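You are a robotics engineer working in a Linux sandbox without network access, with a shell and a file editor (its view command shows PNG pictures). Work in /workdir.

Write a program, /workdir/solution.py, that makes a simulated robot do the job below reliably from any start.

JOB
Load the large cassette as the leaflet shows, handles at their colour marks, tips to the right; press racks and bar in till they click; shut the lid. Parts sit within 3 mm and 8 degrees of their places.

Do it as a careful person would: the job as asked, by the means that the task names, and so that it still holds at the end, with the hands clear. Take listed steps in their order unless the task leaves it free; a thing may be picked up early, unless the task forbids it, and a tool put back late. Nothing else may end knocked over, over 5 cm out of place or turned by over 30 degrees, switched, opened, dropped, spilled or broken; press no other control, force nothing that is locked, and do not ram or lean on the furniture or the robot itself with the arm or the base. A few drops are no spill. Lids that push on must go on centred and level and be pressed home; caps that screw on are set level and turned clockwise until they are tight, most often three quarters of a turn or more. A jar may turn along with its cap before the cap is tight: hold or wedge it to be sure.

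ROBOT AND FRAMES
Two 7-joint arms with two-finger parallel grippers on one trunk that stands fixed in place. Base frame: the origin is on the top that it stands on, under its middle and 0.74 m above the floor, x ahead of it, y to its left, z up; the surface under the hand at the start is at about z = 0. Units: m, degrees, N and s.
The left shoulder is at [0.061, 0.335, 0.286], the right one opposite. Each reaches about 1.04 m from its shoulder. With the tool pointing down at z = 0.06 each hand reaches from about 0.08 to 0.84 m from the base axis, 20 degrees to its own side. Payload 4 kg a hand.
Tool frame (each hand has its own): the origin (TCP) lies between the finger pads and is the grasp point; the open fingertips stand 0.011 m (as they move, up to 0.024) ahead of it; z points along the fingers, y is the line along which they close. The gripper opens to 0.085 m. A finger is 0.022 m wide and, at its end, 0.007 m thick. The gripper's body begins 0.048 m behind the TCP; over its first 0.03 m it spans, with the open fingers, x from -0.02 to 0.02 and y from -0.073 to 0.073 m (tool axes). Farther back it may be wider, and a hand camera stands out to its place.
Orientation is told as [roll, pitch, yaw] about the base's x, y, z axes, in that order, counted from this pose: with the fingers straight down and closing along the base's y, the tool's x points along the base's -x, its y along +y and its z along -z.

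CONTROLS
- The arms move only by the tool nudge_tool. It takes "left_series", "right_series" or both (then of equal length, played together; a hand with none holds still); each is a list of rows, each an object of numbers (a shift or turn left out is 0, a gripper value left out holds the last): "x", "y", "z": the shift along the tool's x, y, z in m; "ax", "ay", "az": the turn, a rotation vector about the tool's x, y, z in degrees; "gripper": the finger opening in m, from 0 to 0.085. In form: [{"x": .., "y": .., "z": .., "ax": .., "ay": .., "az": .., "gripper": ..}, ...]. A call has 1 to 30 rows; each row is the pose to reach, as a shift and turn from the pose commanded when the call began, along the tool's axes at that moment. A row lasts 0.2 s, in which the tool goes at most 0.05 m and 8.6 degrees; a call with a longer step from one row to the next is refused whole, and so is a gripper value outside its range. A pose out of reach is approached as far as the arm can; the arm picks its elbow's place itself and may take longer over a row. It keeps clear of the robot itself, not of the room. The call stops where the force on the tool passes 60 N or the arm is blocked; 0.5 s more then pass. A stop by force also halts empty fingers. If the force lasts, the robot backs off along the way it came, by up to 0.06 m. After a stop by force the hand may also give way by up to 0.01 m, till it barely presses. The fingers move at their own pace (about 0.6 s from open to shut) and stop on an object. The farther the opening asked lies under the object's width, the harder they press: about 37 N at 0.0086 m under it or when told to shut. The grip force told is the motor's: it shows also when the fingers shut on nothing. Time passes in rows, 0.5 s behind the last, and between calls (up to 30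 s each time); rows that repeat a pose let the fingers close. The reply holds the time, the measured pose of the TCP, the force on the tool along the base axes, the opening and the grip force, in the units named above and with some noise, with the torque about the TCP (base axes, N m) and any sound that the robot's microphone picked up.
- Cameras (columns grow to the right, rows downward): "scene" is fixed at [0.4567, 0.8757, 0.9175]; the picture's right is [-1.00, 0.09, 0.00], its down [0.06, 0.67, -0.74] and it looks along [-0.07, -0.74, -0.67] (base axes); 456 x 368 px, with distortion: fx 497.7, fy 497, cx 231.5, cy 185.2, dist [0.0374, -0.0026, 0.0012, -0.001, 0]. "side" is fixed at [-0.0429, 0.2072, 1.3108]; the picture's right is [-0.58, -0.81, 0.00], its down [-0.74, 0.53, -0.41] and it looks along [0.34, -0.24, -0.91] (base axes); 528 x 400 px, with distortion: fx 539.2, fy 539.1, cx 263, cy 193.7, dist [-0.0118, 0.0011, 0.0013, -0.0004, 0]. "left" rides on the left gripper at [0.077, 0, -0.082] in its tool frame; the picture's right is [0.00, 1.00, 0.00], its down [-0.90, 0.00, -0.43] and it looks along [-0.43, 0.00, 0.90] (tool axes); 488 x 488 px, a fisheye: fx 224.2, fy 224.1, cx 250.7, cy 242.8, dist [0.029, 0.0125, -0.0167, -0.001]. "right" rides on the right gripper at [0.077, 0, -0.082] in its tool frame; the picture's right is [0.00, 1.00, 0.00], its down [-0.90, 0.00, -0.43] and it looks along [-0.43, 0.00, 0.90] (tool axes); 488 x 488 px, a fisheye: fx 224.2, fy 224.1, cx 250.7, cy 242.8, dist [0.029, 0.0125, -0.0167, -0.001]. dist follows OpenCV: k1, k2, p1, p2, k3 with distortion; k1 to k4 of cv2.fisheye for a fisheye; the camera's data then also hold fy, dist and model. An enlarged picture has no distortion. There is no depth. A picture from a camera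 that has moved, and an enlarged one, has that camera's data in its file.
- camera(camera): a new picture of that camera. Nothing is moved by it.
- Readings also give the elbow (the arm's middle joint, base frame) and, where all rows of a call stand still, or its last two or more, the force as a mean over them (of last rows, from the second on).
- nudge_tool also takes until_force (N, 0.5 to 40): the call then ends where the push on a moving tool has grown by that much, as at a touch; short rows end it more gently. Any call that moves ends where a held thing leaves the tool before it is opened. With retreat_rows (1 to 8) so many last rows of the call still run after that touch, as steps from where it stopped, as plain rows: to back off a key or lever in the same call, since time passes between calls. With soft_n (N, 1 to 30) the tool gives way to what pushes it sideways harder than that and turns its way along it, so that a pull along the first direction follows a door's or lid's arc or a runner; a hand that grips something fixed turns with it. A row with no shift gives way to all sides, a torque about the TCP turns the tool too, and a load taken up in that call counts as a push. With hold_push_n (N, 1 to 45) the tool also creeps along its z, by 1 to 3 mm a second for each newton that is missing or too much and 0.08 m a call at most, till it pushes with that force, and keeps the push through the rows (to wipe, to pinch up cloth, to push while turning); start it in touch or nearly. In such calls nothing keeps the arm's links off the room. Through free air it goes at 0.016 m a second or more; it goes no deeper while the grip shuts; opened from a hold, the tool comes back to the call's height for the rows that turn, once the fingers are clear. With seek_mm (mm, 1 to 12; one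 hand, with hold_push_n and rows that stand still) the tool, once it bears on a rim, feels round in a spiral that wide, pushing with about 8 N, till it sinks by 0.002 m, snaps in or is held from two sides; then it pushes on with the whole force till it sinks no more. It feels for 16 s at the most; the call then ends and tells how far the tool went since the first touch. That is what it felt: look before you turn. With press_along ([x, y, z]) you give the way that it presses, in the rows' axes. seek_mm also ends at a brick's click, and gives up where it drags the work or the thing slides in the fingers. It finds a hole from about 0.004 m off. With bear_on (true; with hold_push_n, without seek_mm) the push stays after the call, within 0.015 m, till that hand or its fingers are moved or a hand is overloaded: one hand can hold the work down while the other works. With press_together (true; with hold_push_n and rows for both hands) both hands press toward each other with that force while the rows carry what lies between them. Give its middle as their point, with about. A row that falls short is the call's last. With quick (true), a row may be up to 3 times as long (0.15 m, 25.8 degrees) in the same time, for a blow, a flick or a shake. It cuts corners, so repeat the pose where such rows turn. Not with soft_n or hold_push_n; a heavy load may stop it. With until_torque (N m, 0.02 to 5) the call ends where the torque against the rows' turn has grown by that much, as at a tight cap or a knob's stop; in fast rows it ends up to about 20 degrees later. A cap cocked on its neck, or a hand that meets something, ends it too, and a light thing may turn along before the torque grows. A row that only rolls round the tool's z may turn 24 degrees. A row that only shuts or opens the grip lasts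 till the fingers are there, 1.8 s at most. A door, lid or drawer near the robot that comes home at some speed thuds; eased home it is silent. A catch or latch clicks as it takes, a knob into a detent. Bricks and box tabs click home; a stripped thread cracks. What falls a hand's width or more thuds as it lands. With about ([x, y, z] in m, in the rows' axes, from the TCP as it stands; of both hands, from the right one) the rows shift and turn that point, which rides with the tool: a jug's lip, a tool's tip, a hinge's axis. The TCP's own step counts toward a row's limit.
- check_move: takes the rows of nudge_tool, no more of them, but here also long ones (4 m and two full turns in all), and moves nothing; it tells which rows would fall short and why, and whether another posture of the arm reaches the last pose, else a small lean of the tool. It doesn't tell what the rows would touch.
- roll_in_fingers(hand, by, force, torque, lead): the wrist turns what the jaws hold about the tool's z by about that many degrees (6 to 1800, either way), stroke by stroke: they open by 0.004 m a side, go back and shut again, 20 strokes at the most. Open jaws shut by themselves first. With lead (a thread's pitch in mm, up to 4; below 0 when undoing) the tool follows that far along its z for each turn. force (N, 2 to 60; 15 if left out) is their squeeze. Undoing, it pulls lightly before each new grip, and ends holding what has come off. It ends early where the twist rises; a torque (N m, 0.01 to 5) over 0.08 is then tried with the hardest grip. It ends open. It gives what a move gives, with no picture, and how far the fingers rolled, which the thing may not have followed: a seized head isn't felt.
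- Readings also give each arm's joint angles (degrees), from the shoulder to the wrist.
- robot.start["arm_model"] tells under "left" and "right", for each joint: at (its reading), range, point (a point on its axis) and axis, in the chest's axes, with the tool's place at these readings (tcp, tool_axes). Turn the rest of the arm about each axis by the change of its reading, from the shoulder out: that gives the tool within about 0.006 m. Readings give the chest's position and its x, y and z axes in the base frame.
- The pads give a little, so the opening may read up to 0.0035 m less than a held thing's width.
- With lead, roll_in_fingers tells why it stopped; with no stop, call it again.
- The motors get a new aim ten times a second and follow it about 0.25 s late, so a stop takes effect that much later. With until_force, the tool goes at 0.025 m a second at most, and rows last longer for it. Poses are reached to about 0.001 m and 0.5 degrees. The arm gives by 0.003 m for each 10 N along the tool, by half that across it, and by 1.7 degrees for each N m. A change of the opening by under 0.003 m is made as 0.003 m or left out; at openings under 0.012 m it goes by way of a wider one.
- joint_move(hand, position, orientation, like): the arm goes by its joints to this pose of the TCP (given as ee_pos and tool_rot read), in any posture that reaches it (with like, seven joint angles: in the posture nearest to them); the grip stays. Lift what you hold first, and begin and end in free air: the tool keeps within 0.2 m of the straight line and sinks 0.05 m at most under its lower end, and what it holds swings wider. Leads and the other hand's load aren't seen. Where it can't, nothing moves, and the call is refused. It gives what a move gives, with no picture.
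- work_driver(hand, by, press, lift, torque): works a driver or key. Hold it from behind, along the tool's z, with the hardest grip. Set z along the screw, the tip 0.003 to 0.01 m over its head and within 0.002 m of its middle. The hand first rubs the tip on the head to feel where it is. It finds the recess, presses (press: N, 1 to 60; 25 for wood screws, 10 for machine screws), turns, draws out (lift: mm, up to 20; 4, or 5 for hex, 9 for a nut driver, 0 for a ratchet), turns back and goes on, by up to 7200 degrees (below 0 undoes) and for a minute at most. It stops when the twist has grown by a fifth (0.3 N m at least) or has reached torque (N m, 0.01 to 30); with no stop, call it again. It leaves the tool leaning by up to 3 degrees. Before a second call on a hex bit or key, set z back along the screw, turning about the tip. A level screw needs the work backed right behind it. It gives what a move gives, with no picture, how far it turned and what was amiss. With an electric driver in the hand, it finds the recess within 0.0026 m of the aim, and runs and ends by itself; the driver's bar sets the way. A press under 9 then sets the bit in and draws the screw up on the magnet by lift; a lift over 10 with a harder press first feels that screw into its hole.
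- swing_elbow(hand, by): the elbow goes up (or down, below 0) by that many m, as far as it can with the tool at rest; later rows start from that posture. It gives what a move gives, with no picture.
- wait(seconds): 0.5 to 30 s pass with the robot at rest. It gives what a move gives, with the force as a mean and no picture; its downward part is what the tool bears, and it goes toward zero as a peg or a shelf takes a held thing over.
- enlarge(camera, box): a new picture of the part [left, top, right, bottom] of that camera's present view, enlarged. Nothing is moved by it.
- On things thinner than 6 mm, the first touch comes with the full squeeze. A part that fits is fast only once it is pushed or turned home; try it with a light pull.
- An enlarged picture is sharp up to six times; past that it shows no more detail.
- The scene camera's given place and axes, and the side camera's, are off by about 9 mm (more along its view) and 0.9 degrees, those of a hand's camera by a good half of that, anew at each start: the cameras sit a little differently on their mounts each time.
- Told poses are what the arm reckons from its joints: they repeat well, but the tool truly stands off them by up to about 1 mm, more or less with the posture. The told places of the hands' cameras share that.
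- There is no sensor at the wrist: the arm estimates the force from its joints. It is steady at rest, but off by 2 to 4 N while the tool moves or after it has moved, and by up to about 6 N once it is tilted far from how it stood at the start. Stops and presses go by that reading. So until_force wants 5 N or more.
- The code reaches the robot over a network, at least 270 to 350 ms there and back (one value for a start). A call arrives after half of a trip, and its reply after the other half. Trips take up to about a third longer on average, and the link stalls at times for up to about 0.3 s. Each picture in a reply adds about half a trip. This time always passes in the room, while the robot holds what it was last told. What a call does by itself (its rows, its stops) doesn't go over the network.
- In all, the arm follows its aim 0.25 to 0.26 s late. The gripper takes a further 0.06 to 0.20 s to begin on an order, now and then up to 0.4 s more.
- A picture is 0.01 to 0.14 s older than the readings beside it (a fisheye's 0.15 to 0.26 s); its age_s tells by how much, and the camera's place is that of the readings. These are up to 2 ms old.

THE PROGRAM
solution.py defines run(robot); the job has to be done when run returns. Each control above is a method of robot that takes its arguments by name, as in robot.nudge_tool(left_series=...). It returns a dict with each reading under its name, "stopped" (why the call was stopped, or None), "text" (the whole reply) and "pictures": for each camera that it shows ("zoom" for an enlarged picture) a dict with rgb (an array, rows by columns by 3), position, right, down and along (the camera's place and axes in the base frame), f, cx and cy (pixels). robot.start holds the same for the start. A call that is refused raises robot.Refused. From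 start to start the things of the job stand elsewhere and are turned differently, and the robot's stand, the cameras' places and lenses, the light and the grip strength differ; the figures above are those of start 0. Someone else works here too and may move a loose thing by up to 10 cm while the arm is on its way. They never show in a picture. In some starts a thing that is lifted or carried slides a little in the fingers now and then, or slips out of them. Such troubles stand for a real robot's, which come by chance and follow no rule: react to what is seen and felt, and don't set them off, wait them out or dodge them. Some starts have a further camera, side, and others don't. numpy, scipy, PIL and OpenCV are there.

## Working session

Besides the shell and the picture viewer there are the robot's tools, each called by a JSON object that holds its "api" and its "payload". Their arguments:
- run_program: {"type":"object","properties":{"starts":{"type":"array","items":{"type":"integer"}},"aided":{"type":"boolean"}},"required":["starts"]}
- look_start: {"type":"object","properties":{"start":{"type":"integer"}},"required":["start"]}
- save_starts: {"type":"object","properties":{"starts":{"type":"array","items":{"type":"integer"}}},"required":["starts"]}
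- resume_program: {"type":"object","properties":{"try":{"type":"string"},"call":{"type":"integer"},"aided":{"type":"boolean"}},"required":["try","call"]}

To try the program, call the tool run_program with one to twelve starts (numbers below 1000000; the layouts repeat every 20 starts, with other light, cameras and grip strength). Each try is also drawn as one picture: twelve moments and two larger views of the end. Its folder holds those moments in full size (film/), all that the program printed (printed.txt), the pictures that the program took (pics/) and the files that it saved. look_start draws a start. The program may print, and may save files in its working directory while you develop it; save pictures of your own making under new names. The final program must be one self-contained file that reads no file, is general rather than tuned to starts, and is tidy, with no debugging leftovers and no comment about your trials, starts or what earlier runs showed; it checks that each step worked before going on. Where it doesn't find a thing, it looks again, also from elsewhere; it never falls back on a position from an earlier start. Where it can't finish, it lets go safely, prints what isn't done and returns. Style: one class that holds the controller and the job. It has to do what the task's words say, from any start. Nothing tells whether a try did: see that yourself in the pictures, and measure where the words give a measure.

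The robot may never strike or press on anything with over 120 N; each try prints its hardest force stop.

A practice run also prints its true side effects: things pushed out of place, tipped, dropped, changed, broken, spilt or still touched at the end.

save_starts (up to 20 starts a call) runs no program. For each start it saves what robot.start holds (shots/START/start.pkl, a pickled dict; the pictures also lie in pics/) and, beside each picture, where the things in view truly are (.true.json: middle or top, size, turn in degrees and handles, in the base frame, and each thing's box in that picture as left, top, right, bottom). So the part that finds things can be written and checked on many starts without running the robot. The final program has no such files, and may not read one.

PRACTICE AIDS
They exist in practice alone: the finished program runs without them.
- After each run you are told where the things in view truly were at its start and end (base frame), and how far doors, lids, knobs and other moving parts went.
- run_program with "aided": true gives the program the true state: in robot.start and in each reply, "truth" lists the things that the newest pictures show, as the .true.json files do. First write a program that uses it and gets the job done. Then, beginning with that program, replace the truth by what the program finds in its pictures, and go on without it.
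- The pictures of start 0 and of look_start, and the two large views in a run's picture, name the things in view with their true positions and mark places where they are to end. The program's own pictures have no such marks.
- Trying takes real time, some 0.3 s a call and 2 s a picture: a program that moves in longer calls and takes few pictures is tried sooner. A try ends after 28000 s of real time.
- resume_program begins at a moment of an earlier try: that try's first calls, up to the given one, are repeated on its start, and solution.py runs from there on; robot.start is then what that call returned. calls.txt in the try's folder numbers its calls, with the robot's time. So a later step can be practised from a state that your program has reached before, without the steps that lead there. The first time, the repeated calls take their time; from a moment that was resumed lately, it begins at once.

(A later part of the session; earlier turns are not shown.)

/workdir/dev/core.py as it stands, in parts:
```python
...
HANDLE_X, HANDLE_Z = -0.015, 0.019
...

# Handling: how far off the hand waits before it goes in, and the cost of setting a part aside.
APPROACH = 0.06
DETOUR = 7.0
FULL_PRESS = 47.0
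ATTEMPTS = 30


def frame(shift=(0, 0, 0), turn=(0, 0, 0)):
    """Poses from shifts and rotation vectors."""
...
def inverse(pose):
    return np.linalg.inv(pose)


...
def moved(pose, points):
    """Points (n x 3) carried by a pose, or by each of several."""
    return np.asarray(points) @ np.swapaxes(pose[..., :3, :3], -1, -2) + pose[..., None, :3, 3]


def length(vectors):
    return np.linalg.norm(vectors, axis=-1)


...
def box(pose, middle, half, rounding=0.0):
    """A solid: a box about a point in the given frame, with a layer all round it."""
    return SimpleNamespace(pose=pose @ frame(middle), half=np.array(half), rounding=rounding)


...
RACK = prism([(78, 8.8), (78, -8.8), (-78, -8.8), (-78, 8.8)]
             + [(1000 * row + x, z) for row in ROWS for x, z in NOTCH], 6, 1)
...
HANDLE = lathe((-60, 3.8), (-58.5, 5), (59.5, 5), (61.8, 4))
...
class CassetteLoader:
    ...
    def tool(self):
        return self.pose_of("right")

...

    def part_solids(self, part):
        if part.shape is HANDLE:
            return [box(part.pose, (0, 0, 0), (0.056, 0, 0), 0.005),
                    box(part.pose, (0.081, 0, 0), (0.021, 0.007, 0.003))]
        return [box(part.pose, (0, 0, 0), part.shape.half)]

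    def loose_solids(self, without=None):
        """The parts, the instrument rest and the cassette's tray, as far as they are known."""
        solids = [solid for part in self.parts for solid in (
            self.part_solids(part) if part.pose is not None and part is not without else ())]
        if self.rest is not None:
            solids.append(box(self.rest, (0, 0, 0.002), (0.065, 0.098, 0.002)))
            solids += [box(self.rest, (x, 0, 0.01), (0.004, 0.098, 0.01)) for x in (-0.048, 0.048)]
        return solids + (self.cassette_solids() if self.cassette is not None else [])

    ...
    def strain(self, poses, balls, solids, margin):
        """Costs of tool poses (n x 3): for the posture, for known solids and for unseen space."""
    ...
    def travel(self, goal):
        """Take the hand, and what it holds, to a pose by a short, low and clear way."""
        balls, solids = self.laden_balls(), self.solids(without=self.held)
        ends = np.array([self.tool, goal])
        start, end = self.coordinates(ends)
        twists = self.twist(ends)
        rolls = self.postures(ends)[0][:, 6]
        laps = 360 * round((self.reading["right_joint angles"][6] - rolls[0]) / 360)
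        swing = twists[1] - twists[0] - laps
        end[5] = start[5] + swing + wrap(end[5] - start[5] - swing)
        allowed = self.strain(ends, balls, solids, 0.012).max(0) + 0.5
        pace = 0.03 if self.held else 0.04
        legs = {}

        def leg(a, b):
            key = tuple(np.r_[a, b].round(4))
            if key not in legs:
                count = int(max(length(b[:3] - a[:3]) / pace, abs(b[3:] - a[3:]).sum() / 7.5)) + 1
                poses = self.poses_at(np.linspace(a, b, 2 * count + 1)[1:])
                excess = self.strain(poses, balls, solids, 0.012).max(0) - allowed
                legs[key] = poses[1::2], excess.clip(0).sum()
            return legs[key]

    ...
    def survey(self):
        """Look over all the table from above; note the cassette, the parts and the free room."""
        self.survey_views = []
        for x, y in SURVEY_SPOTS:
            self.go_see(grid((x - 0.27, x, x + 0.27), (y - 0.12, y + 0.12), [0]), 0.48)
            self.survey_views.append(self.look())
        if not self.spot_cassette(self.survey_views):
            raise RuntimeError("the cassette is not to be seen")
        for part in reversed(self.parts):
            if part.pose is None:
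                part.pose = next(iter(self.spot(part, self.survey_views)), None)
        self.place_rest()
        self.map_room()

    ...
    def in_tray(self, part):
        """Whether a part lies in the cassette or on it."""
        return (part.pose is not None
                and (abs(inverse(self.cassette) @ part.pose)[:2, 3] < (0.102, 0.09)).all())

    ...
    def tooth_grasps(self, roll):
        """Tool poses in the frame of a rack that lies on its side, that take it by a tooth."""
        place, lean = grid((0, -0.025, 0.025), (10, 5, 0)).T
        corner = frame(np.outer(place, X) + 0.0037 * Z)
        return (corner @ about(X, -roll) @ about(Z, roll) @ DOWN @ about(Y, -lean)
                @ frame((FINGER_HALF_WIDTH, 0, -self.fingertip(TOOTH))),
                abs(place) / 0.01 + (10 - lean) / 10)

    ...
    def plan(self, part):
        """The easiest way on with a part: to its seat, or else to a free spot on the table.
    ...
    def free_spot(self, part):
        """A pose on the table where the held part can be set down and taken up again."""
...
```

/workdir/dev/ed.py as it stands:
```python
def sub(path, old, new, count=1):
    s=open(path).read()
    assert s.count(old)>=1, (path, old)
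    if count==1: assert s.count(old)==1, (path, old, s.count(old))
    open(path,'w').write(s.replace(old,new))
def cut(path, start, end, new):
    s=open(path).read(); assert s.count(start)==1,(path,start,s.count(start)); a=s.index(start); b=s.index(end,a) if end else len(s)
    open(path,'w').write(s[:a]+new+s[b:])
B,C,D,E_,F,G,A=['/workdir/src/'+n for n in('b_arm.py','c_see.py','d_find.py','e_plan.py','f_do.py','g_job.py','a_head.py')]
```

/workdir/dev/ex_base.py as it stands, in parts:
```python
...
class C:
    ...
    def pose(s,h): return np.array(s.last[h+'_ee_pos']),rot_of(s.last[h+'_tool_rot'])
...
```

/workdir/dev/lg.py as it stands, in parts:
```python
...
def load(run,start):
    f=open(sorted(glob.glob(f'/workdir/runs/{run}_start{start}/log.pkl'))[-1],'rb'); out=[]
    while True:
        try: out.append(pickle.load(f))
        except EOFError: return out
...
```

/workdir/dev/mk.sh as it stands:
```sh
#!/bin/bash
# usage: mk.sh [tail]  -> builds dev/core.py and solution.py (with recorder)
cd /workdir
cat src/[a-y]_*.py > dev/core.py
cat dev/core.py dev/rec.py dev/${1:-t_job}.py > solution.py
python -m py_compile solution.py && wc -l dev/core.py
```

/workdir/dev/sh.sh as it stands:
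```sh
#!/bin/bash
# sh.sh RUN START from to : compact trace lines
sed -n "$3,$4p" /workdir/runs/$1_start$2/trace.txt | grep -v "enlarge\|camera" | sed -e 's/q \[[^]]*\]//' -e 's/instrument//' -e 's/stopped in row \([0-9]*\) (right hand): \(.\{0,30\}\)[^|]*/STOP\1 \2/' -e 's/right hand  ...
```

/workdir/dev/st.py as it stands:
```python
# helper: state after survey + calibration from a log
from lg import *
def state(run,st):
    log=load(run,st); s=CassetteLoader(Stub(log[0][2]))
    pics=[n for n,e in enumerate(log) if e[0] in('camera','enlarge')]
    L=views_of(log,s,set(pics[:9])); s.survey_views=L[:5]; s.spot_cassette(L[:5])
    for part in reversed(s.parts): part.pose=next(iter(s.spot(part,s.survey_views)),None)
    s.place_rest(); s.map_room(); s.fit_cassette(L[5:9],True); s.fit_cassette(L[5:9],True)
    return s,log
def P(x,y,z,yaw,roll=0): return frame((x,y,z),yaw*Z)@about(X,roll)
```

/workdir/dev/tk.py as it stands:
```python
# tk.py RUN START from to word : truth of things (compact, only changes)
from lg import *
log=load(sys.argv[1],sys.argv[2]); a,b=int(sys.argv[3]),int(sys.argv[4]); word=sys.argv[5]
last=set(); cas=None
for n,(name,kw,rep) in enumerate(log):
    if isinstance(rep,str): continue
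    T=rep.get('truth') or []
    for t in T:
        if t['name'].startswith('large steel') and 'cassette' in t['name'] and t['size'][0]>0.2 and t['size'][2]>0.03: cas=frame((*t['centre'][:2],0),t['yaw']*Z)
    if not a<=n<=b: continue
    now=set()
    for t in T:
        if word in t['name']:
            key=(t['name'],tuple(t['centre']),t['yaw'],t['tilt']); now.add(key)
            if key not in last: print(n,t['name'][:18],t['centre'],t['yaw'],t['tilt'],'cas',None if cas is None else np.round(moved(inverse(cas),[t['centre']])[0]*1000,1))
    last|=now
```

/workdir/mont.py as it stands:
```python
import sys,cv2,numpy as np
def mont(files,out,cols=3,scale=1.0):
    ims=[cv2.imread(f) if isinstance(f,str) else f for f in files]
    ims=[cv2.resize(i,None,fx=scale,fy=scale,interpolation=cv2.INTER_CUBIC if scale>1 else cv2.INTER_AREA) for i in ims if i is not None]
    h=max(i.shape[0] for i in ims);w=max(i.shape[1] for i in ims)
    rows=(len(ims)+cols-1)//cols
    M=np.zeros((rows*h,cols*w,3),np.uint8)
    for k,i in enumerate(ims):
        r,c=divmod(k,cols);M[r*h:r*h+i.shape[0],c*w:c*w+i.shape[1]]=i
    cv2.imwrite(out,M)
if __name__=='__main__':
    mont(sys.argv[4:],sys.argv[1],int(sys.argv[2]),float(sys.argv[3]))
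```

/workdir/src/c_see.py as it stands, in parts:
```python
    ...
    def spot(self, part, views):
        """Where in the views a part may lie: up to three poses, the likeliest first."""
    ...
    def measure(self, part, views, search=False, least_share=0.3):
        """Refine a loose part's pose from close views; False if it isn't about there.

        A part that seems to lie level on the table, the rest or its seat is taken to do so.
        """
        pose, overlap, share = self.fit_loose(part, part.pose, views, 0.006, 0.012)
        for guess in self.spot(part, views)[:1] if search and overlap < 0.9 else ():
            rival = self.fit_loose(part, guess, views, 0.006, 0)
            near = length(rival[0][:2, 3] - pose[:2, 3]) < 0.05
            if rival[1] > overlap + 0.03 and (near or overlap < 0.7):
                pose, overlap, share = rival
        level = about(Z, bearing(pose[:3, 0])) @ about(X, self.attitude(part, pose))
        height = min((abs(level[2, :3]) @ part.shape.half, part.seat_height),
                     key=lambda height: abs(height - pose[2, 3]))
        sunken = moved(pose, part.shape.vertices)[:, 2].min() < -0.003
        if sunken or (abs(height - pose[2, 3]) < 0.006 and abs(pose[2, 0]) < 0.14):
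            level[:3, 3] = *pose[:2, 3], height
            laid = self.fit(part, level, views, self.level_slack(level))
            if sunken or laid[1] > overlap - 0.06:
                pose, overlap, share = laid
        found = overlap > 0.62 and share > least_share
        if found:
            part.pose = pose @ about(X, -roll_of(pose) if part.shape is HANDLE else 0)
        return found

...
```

```bash
cd /workdir/dev; grep -n -B3 -E "measure .* instrument P\([^)]* p-?([3-9]|1[0-9])\.[0-9] .*True" ../runs/01[5-7]_start*/trace.txt | grep -E "measure .* p-?([3-9]|1[0-9])\.[0-9] " | sed -e 's/..\/runs\///' -e 's/\/trace.txt//' -e 's/instrument//' | cut -c1-130; ./sh.sh 017 18 891 940 150 | grep -v ">>" | head -20
```

```text
016_start12:245:   measure black  P(0.2591 -0.1758 0.0198 y5.2 p-4.6 r-0.0) -> True  ov=0.83/0.86
016_start13:420:   measure red  P(0.3442 -0.0998 0.0198 y13.6 p-3.7 r-0.0) -> True  ov=0.90/0.88
016_start4-215-   measure purple  P(0.2748 -0.3273 -0.0114 y90.6 p-3.2 r0.0) -> False  ov=0.73/0.55
016_start4:216:   measure green  P(0.3805 -0.3214 0.0151 y89.9 p-4.1 r-0.0) -> True  ov=0.84/0.86
016_start4-217-   measure red  P(0.2413 -0.3252 -0.0132 y90.8 p-3.0 r0.0) -> False  ov=0.70/0.26
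016_start4:218:   measure yellow  P(0.4127 -0.3211 0.0133 y89.3 p-4.7 r0.0) -> True  ov=0.87/0.79
016_start4:250:   measure black  P(0.2546 -0.6288 0.0174 y5.1 p-3.9 r-0.0) -> True  ov=0.85/0.90
016_start4:258:   measure black  P(0.2563 -0.6294 0.0161 y5.6 p-5.6 r0.0) -> True  ov=0.87/0.95
016_start4:281:   measure black  P(0.2543 -0.6293 0.0176 y4.8 p-5.8 r0.0) -> True  ov=0.85/0.90
016_start4:289:   measure black  P(0.2554 -0.6303 0.0162 y5.7 p-6.5 r-0.0) -> True  ov=0.87/0.90
016_start4:344:   measure black  P(0.2531 -0.6290 0.0191 y5.1 p-4.2 r0.0) -> True  ov=0.86/0.90
016_start4:354:   measure black  P(0.2552 -0.6300 0.0178 y5.7 p-6.7 r-0.0) -> True  ov=0.86/0.95
016_start4:402:   measure black  P(0.2536 -0.6294 0.0183 y4.9 p-5.1 r-0.0) -> True  ov=0.86/0.90
016_start4:414:   measure black  P(0.2551 -0.6298 0.0181 y5.8 p-6.7 r-0.0) -> True  ov=0.87/0.95
016_start4:418:   measure black  P(0.2549 -0.6289 0.0162 y6.8 p-3.7 r-0.0) -> True  ov=0.82/0.90
016_start4:437:   measure black  P(0.2527 -0.6294 0.0168 y5.1 p-6.4 r0.0) -> True  ov=0.85/0.88
016_start4:449:   measure black  P(0.2544 -0.6294 0.0160 y5.7 p-9.4 r-0.0) -> True  ov=0.87/0.90
016_start4:453:   measure black  P(0.2515 -0.6294 0.0153 y7.3 p-5.4 r0.0) -> True  ov=0.82/0.90
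016_start4:473:   measure black  P(0.2522 -0.6293 0.0177 y5.3 p-6.1 r-0.0) -> True  ov=0.85/0.88
016_start4:485:   measure black  P(0.2545 -0.6290 0.0176 y5.7 p-8.8 r0.0) -> True  ov=0.87/0.95
016_start4:489:   measure black  P(0.2534 -0.6289 0.0162 y7.5 p-4.2 r-0.0) -> True  ov=0.83/0.90
016_start4:519:   measure black  P(0.2540 -0.6283 0.0179 y5.0 p-4.0 r0.0) -> True  ov=0.86/0.90
016_start4:531:   measure black  P(0.2553 -0.6290 0.0169 y5.5 p-5.8 r-0.0) -> True  ov=0.87/0.95
016_start4:584:   measure black  P(0.2546 -0.6287 0.0170 y4.9 p-4.2 r-0.0) -> True  ov=0.86/0.90
016_start4:598:   measure black  P(0.2555 -0.6288 0.0171 y5.4 p-6.4 r0.0) -> True  ov=0.85/0.52
016_start4:648:   measure black  P(0.2543 -0.6286 0.0167 y4.9 p-4.2 r-0.0) -> True  ov=0.86/0.90
016_start4:664:   measure black  P(0.2560 -0.6292 0.0160 y5.6 p-5.6 r0.0) -> True  ov=0.84/0.52
016_start6:751:   measure blue  P(0.3755 -0.2498 0.0247 y-168.4 p-3.0 r0.0) -> True  ov=0.84/0.90
017_start18:403:   measure black  P(0.3243 0.1022 0.0259 y168.0 p8.5 r-0.0) -> True  ov=0.85/1.00
017_start18:510:   measure blue  P(0.3532 0.1448 0.0215 y144.3 p-8.7 r-0.0) -> True  ov=0.80/1.00
017_start18:572:   measure yellow  P(0.3934 0.1933 0.0207 y122.2 p-4.0 r0.0) -> True  ov=0.77/1.00
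#498 t=923 [0.2698,-0.2668,0.136] [-0.3,-0.3,120.0] F [0.8,-0.9,-0.3] g 0.0143  
   measure holding bar P(0.3112 -0.3408 0.0050 y-160.0 p0.0 r0.0) -> True  ov=0.94/1.00
#500 t=925 [0.3176,-0.3193,0.1419] [0.2,0.2,120.1] F [-0.5,-1.4,-0.5] g 0.0143  
   measure holding bar P(0.3115 -0.3407 0.0050 y-160.1 p0.0 r-0.0) -> True  ov=0.92/1.00
   seat_error holding bar P(0.3115 -0.3407 0.0050 y-160.1 p0.0 r-0.0) -> inf [] 
   plan holding bar P(0.3115 -0.3407 0.0050 y-160.1 p0.0 r-0.0) -> plan c=2.1 seat=P(0.0000 0.0000 0.0294 y-90.0 p0.0 r0.0) roll=0 g=P(0.0208 0.0000 0
#502 t=930 [0.3015,-0.3441,0.0862] [-0.3,-9.9,-160.1] F [-0.4,-1.5,0.7] g 0.0143  
#503 t=931 [0.3016,-0.3441,0.0863] [-0.3,-9.9,-160.2] F [-0.4,-1.4,0.4] g 0.0255  
#505 t=933 [0.2958,-0.3464,0.0566] [0.2,-9.9,-160.3] F [0.6,-1.1,-1.2] g 0.0255  
#506 t=936 [0.2933,-0.3477,0.0349] [0.2,-9.9,-159.8] F [1.4,-1.6,0.8] g 0.0255  STOP10 the force on the tool changed 
  !! pick the fingers met something by the holding bar
  !! advance the fingers met something by the holding bar
#507 t=938 [0.3015,-0.3444,0.0842] [0.3,-9.8,-159.8] F [-0.7,-1.0,-1.2] g 0.0255  
#508 t=940 [0.3068,-0.1189,0.1878] [-0.1,-0.3,-179.9] F [0.5,-1.5,-1.1] g 0.0255  
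#510 t=944 [0.4338,-0.0533,0.2531] [0.2,0.2,119.9] F [-0.2,-1.5,-1.0] g 0.0255  
   fit_cassette  -> 0.9826 P(0.3823 -0.1187 0.0000 y-84.0 p0.0 r0.0) 
   measure black  P(0.3187 -0.1116 0.0190 y-84.0 p0.0 r-0.0) -> True  ov=0.80/0.90
   seat_error black  P(0.3187 -0.1116 0.0190 y-84.0 p0.0 r-0.0) -> 0.0012 [[1.2,-0.0,0.0,-0.0,-0.0,-0.1]] 
   measure purple  P(0.3433 -0.1092 0.0190 y-83.8 p-0.0 r0.0) -> True  ov=0.90/0.90
   seat_error purple  P(0.3433 -0.1092 0.0190 y-83.8 p-0.0 r0.0) -> 0.0015 [[1.5,-0.3,-0.0,-0.0,0.0,0.2]] 
```

```bash
cd /workdir/dev; python tk.py 017 18 495 525 orange | cut -c1-150; sed -n 903,908p ../runs/017_start18/trace.txt | cut -c1-330; ./sh.sh 017 18 939 948 150; python - <<'EOF'
from lg import *
log=load('017','18'); print(log[506][2]['text']); print([ {k:round(v,4) for k,v in r.items()} for r in log[506][1]['right_series']][-2:], len(log[506][1]['right_series']))
EOF
```

```text
495 orange holding bar [0.312, -0.341, 0.005] -71.0 0 cas [213.5 -92.8   5. ]
505 orange holding bar [0.248, -0.348, 0.005] -71.0 0 cas [ 213.7 -157.2    5. ]
522 orange holding bar [0.26, -0.343, 0.055] -70.0 1 cas [ 210.  -144.7   55. ]
523 orange holding bar [0.26, -0.343, 0.055] -71.0 1 cas [ 210.  -144.7   55. ]
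524 orange holding bar [0.322, -0.227, 0.071] 16.0 17 cas [101.1 -71.   71. ]
525 orange holding bar [0.382, -0.118, 0.089] 96.0 1 cas [-1.   0.1 89. ]
#503 nudge t=931 [0.3016, -0.3441, 0.0863] [-0.3, -9.9, -160.2] F [-0.4, -1.4, 0.4] g 0.0255 q [14, 22, 18, 133, -6, 35, 28] 
#504 enlarge [113, 42, 388, 317]
#505 nudge t=933 [0.2958, -0.3464, 0.0566] [0.2, -9.9, -160.3] F [0.6, -1.1, -1.2] g 0.0255 q [13, 27, 16, 136, -8, 27, 29] 
#506 nudge t=936 [0.2933, -0.3477, 0.0349] [0.2, -9.9, -159.8] F [1.4, -1.6, 0.8] g 0.0255 q [11, 31, 14, 137, -9, 22, 31] stopped in row 10 (right hand): the force on the tool changed by as much as was asked; the commanded pose now lies on the row's line, as far along as the tool got
  !! pick the fingers met something by the holding bar
  !! advance the fingers met something by the holding bar
   plan holding bar P(0.2489 -0.3481 0.0050 y-160.2 p-0.0 r0.0) -> plan c=6.7 seat=P(0.0000 0.0000 0.0294 y90.0 p0.0 r0.0) roll=0 g=P(-0.0082 0.0000 0
>> pick [holding bar P(0.2489 -0.3481 0.0050 y-160.2 p-0.0 r0.0)]
#516 t=955 [0.2756,-0.3386,0.0836] [-0.2,-20.2,-160.4] F [-0.2,-0.9,-1.0] g 0.0255  
#517 t=956 [0.2756,-0.3385,0.0839] [-0.1,-20.1,-160.5] F [-0.5,-0.4,-1.1] g 0.0255  
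#519 t=958 [0.2646,-0.3424,0.0557] [-0.1,-20.2,-160.0] F [-0.2,-1.5,-0.7] g 0.0255  
#520 t=961 [0.2555,-0.3452,0.0278] [-0.1,-20.2,-160.1] F [-0.1,-0.7,-1.2] g 0.0255  
#521 t=962 [0.2557,-0.3451,0.0279] [0.2,-20.0,-160.2] F [-0.5,-0.8,-1.2] g 0.014  
#522 t=964 [0.2677,-0.3402,0.0776] [-0.2,-20.0,-160.0] F [0.1,-1.0,-1.0] g 0.014  
time_s: 936.0
left_ee_pos: [0.2508, 0.5799, 0.3997]
left_tool_rot: [0.0, 0.0, 0.0]
left_ft_force: [-0.3, -0.3, 0.6]
left_wrist_torque: [0.18, -0.15, -0.18]
left_grip_width: 0.0853
left_grip_force: 0.1
left_joint angles: [-105.9, 45.7, -120.6, 88.2, 41.8, 112.7, 174.7]
left_elbow: [-0.036, 0.6121, 0.584]
right_ee_pos: [0.2933, -0.3477, 0.0349]
right_tool_rot: [0.2, -9.9, -159.8]
right_ft_force: [1.4, -1.6, 0.8]
right_wrist_torque: [0.28, 0.27, -0.07]
right_grip_width: 0.0255
right_grip_force: 0.0
right_joint angles: [10.6, 31.1, 13.9, 137.2, -8.8, 21.8, 30.6]
right_elbow: [0.2759, -0.2948, 0.645]
right joints allow a turn about the tool's z of: [280.0, -230.0]
chest position: [0.0002, -0.0, 0.286]
chest axes: [[1.0, 0.0, 0.0], [0.0, 1.0, 0.0], [0.0, 0.0, 1.0]]
stopped in row 10 (right hand): the force on the tool changed by as much as was asked; the commanded pose now lies on the row's line, as far along as the tool got
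[{'x': 0.0005, 'y': 0.0002, 'z': 0.0269, 'ax': 0.1415, 'ay': -0.0896, 'az': -0.22}, {'x': 0.0006, 'y': 0.0003, 'z': 0.0299, 'ax': 0.1572, 'ay': -0.0996, 'az': -0.2444}] 10
```

```bash
cd /workdir/dev; cat > t22.py <<'EOF'
from st import *
for spec in sys.argv[1:]:
    run,st=spec.split(':')
    s,log=state(run,st)
    a=[None if p.pose is None else round(1000*p.pose[2,3]) for p in s.parts]
    for p in s.parts: p.pose=None
    t=time.time()
    for part in reversed(s.parts): part.pose=next(iter(s.spot(part,s.survey_views)),None)
    print(spec,a,[None if p.pose is None else round(1000*p.pose[2,3]) for p in s.parts],round(time.time()-t,1))
EOF
python t22.py 017:14 017:15 017:16 017:17 017:18 017:19 016:4
```

```text
017:14 [11, 9, 6, 13, 24, 10, 14, 19, 11] [7, 3, 7, 13, 13, 6, 10, 19, 9] 5.3
017:15 [5, 7, 10, 3, 12, 10, 8, 9, 4] [1, 5, 9, 1, 10, 8, 4, 4, 1] 3.7
017:16 [1, -1, 11, 3, 9, 4, 14, 13, 3] [4, 0, 13, 11, 8, 13, 14, 13, 4] 4.5
017:17 [1, 14, 10, 10, 12, 11, 6, 12, 3] [2, 13, 11, 4, 13, 10, 6, 13, 3] 4.5
017:18 [5, -2, 5, 5, 5, 12, 6, 1, 0] [-3, 3, 3, 3, 5, 3, 5, 0, -1] 4.3
017:19 [1, 3, 6, -1, 5, 11, 6, 12, 3] [0, 5, 2, 0, 5, 10, 6, 12, 2] 4.3
016:4 [-10, -8, 14, -11, 6, -13, 12, 10, -3] [-3, 4, -9, -7, 11, -8, 17, -10, 2] 3.8
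```

```bash
cd /workdir/dev; cat > e.py <<'EOF'
from ed import *
cut(C,"        height = min((abs(level[2, :3]) @ part.shape.half, part.seat_height),","            level[:3, 3] = *pose",'''        heights = [abs(level[2, :3]) @ part.shape.half]
        if part.shape is HANDLE or self.in_tray(part):
            heights.append(part.seat_height)
        height = min(heights, key=lambda height: abs(height - pose[2, 3]))
        flat = abs(pose[2, 0]) < (0.14 if self.in_tray(part) else 0.06)
        sunken = moved(pose, part.shape.vertices)[:, 2].min() < -0.003
        if sunken or (flat and abs(height - pose[2, 3]) < 0.006):
''')
sub(D,'''            if part.pose is None:
                part.pose = next(iter(self.spot(part, self.survey_views)), None)
''','''            for pose in self.spot(part, self.survey_views)[:1] if part.pose is None else ():
                # Its height is uncertain from afar, and it is safer to take it too high.
                pose[2, 3] = max(pose[2, 3], HANDLE_Z if part.shape is HANDLE else RACK.half[2])
                part.pose = pose
''')
cut(B,"    def part_solids(self, part):","    def loose_solids",'''    def part_solids(self, part):
        """Solids that hold a part; a loose instrument may have its tip at either end."""
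        if part.shape is not HANDLE:
            return [box(part.pose, (0, 0, 0), part.shape.half)]
        tips = (0.081,) if part.seat is not None else (0.081, -0.081)
        return [box(part.pose, (0, 0, 0), (0.056, 0, 0), 0.005)] + [
            box(part.pose, (x, 0, 0), (0.021, 0.007, 0.003)) for x in tips]

''')
sub(B,"        allowed = self.strain(ends, balls, solids, 0.012).max(0) + 0.5\n","        at_ends = self.strain(ends, balls, solids, BERTH)\n")
sub(B,'''                excess = self.strain(poses, balls, solids, 0.012).max(0) - allowed
                legs[key] = poses[1::2], excess.clip(0).sum()
''','''                # Only near its ends may the way come as close to known things as these do.
                shares = np.ones((len(poses), 2, 3))
                shares[..., 1] -= length(poses[:, None, :3, 3] - ends[:, :3, 3]) / 0.12
                excess = self.strain(poses, balls, solids, BERTH) - (shares.clip(0) * at_ends).max(1)
                legs[key] = poses[1::2], (excess.max(0) - 0.5).clip(0).sum()
''')
sub(A,'''# Handling: how far off the hand waits before it goes in, and the cost of setting a part aside.
APPROACH = 0.06
DETOUR = 7.0
FULL_PRESS = 47.0
ATTEMPTS = 30
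''','''# Handling.
APPROACH = 0.06     # How far off the hand waits before it goes in.
BERTH = 0.02        # How far it keeps from things on its way.
DETOUR = 7.0        # The cost of setting a part aside to take it anew.
FULL_PRESS = 47.0   # The force at which a press gives up, in newtons.
ATTEMPTS = 30       # The most steps to be spent on one part.
''')
EOF
python e.py; ./mk.sh; cat > t23.py <<'EOF'
from st import *
s,log=state('017','18')
for p in s.parts: p.pose[2,3]=max(p.pose[2,3],0.019 if p.shape is HANDLE else 0.0088)
s.reading=log[129][2]
r=s.racks[0]
r.pose=P(0.3155,0.0028,0.006,-155.2,-90)
r.plan=s.plan(r)
gs,c=s.tooth_grasps(-90)
g=min(gs,key=lambda g:length(g[:3,3]-(-0.025,-0.0229,0.0167))); r.plan.grasp=g; r.plan.roll=-18; r.plan.opening=0.018; r.plan.then=None
s.held=r; s.grasp=g; r.pose=s.tool@inverse(g)
sp=s.free_spot(r); print(sp[:3,3])
def fol(b): 
    pp=b@inverse(g); print(np.c_[b[:,:3,3],[moved(p,RACK.vertices)[:,2].min() for p in pp]][::3].round(3).tolist())
s.follow=fol; s.raise_elbow=lambda:None
t=time.time(); s.travel(frame(APPROACH*Z)@sp@g); print(time.time()-t)
t=time.time(); s.travel(frame(APPROACH*Z)@P(0.475,0.21,0.0102,-75,-18)@g); print(time.time()-t)
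EOF
python t23.py
```

```text
1621 dev/core.py
[0.475  0.21   0.0102]
[[0.359, 0.007, 0.096, 0.066], [0.396, 0.044, 0.14, 0.111], [0.404, 0.07, 0.14, 0.093], [0.412, 0.095, 0.14, 0.078], [0.419, 0.12, 0.14, 0.069]]
[[0.424, 0.137, 0.14, 0.066], [0.432, 0.162, 0.14, 0.068], [0.44, 0.188, 0.14, 0.077], [0.447, 0.213, 0.14, 0.093], [0.452, 0.23, 0.117, 0.083]]
0.2606687545776367
[[0.359, 0.007, 0.096, 0.066], [0.396, 0.044, 0.14, 0.111], [0.404, 0.07, 0.14, 0.093], [0.412, 0.095, 0.14, 0.078], [0.419, 0.12, 0.14, 0.069]]
[[0.424, 0.137, 0.14, 0.066], [0.432, 0.162, 0.14, 0.068], [0.44, 0.188, 0.14, 0.077], [0.447, 0.213, 0.14, 0.093], [0.452, 0.23, 0.117, 0.083]]
0.2595818042755127
```

```bash
cd /workdir/dev; cat > t24.py <<'EOF'
from lg import *
import re
for d in sorted(glob.glob('/workdir/runs/01[4-9]_start*')+glob.glob('/workdir/runs/02*_start*')):
    run,st=re.search(r'(\d+)_start(\d+)',d).groups()
    if len(sys.argv)>1 and run<sys.argv[1]: continue
    log=load(run,st); prev=log[0][2]; n7=0
    for n,(name,kw,rep) in enumerate(log):
        if isinstance(rep,str) or 'right_ee_pos' not in rep: continue
        if kw.get('until_force') in (7,9):
            n7+=1
            if rep['stopped']:
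                r=kw['right_series']; goal=np.array([r[-1][k] for k in 'xyz']); done=length(np.array(rep['right_ee_pos'])-prev['right_ee_pos'])
                print(run,st,n,kw['until_force'],'short %.1f'%(1000*(length(goal)-done)),'rot',rep['right_tool_rot'],'F0',prev['right_ft_force'],'F',rep['right_ft_force'])
        prev=rep
EOF
python t24.py | cut -c1-150
```

```text
Traceback (most recent call last):
  File "/workdir/dev/t24.py", line 6, in <module>
    log=load(run,st); prev=log[0][2]; n7=0
  File "/workdir/dev/lg.py", line 7, in load
    f=open(sorted(glob.glob(f'/workdir/runs/{run}_start{start}/log.pkl'))[-1],'rb'); out=[]
           ~~~~~~~~~~~~~~~~~~~~~~~~~~~~~~~~~~~~~~~~~~~~~~~~~~~~~~~~~~~~~~^^^^
IndexError: list index out of range
```

```bash
cd /workdir/dev; sed -i "s#glob.glob('/workdir/runs/01\[4-9\]_start\*')+glob.glob('/workdir/runs/02\*_start\*')#glob.glob('/workdir/runs/0*_start*/log.pkl')#; s#if len(sys.argv)>1 and run<sys.argv\[1\]#if run<sys.argv[1]#" t24.py; python t24.py 015 | cut -c1-150
```

```text
015 6 33 9 short 5.9 rot [0.0, 0.7, 112.2] F0 [-0.5, -2.3, -0.2] F [-3.0, -3.1, 2.4]
015 6 49 9 short 5.7 rot [0.1, 0.8, 112.4] F0 [-0.1, -2.0, -1.4] F [-1.6, -1.9, -0.1]
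015 6 65 9 short 6.1 rot [0.1, 0.5, 112.2] F0 [-0.2, -2.1, -1.7] F [-1.4, -1.7, 1.2]
015 6 81 9 short 5.7 rot [-0.2, 0.9, 112.3] F0 [-1.8, -3.1, -0.1] F [0.6, -2.2, 1.4]
015 6 97 9 short 5.4 rot [-0.1, 1.1, 112.3] F0 [-0.5, -1.4, -0.5] F [-0.2, -2.3, 0.4]
015 6 113 9 short 5.7 rot [0.0, 0.8, 112.2] F0 [-1.5, -2.3, -0.4] F [-0.7, -2.8, 1.8]
015 6 129 9 short 5.8 rot [0.0, 0.9, 112.3] F0 [-1.0, -2.4, -1.1] F [-0.3, -1.0, 2.3]
015 6 145 9 short 5.4 rot [0.0, 1.0, 112.2] F0 [-1.6, -3.8, 0.4] F [-1.4, -2.1, 0.3]
015 6 161 9 short 5.2 rot [-0.2, 1.2, 112.0] F0 [-1.0, -1.2, 0.3] F [-1.3, -1.0, 1.6]
015 6 177 9 short 6.1 rot [0.0, 0.5, 112.3] F0 [0.2, -2.9, -0.6] F [0.2, -3.5, 1.7]
015 6 193 9 short 5.3 rot [0.0, 1.0, 112.0] F0 [-0.8, -2.7, -0.7] F [-1.1, -2.4, 1.7]
015 6 210 9 short 5.5 rot [0.0, 0.9, 112.5] F0 [0.3, -1.2, -1.6] F [-2.0, -1.6, 1.1]
015 6 509 7 short 5.4 rot [31.7, 27.4, 105.4] F0 [-1.8, -3.0, 0.1] F [-0.2, -1.2, 0.6]
016 4 126 9 short 3.7 rot [0.3, -19.8, -90.7] F0 [-0.6, 2.4, 1.4] F [-1.3, 2.7, 2.0]
017 15 184 7 short 6.8 rot [0.0, -0.2, 45.3] F0 [0.9, -0.9, 0.1] F [0.7, 0.9, 2.2]
017 15 213 7 short 5.3 rot [-0.6, -0.3, -134.3] F0 [0.2, 0.8, 0.7] F [0.2, -0.3, 4.3]
017 18 137 7 short 7.4 rot [-1.2, 66.8, -164.7] F0 [1.1, 0.3, -0.2] F [1.0, -1.2, 1.4]
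017 18 506 9 short 8.0 rot [0.2, -9.9, -159.8] F0 [0.6, -1.1, -1.2] F [1.4, -1.6, 0.8]
```

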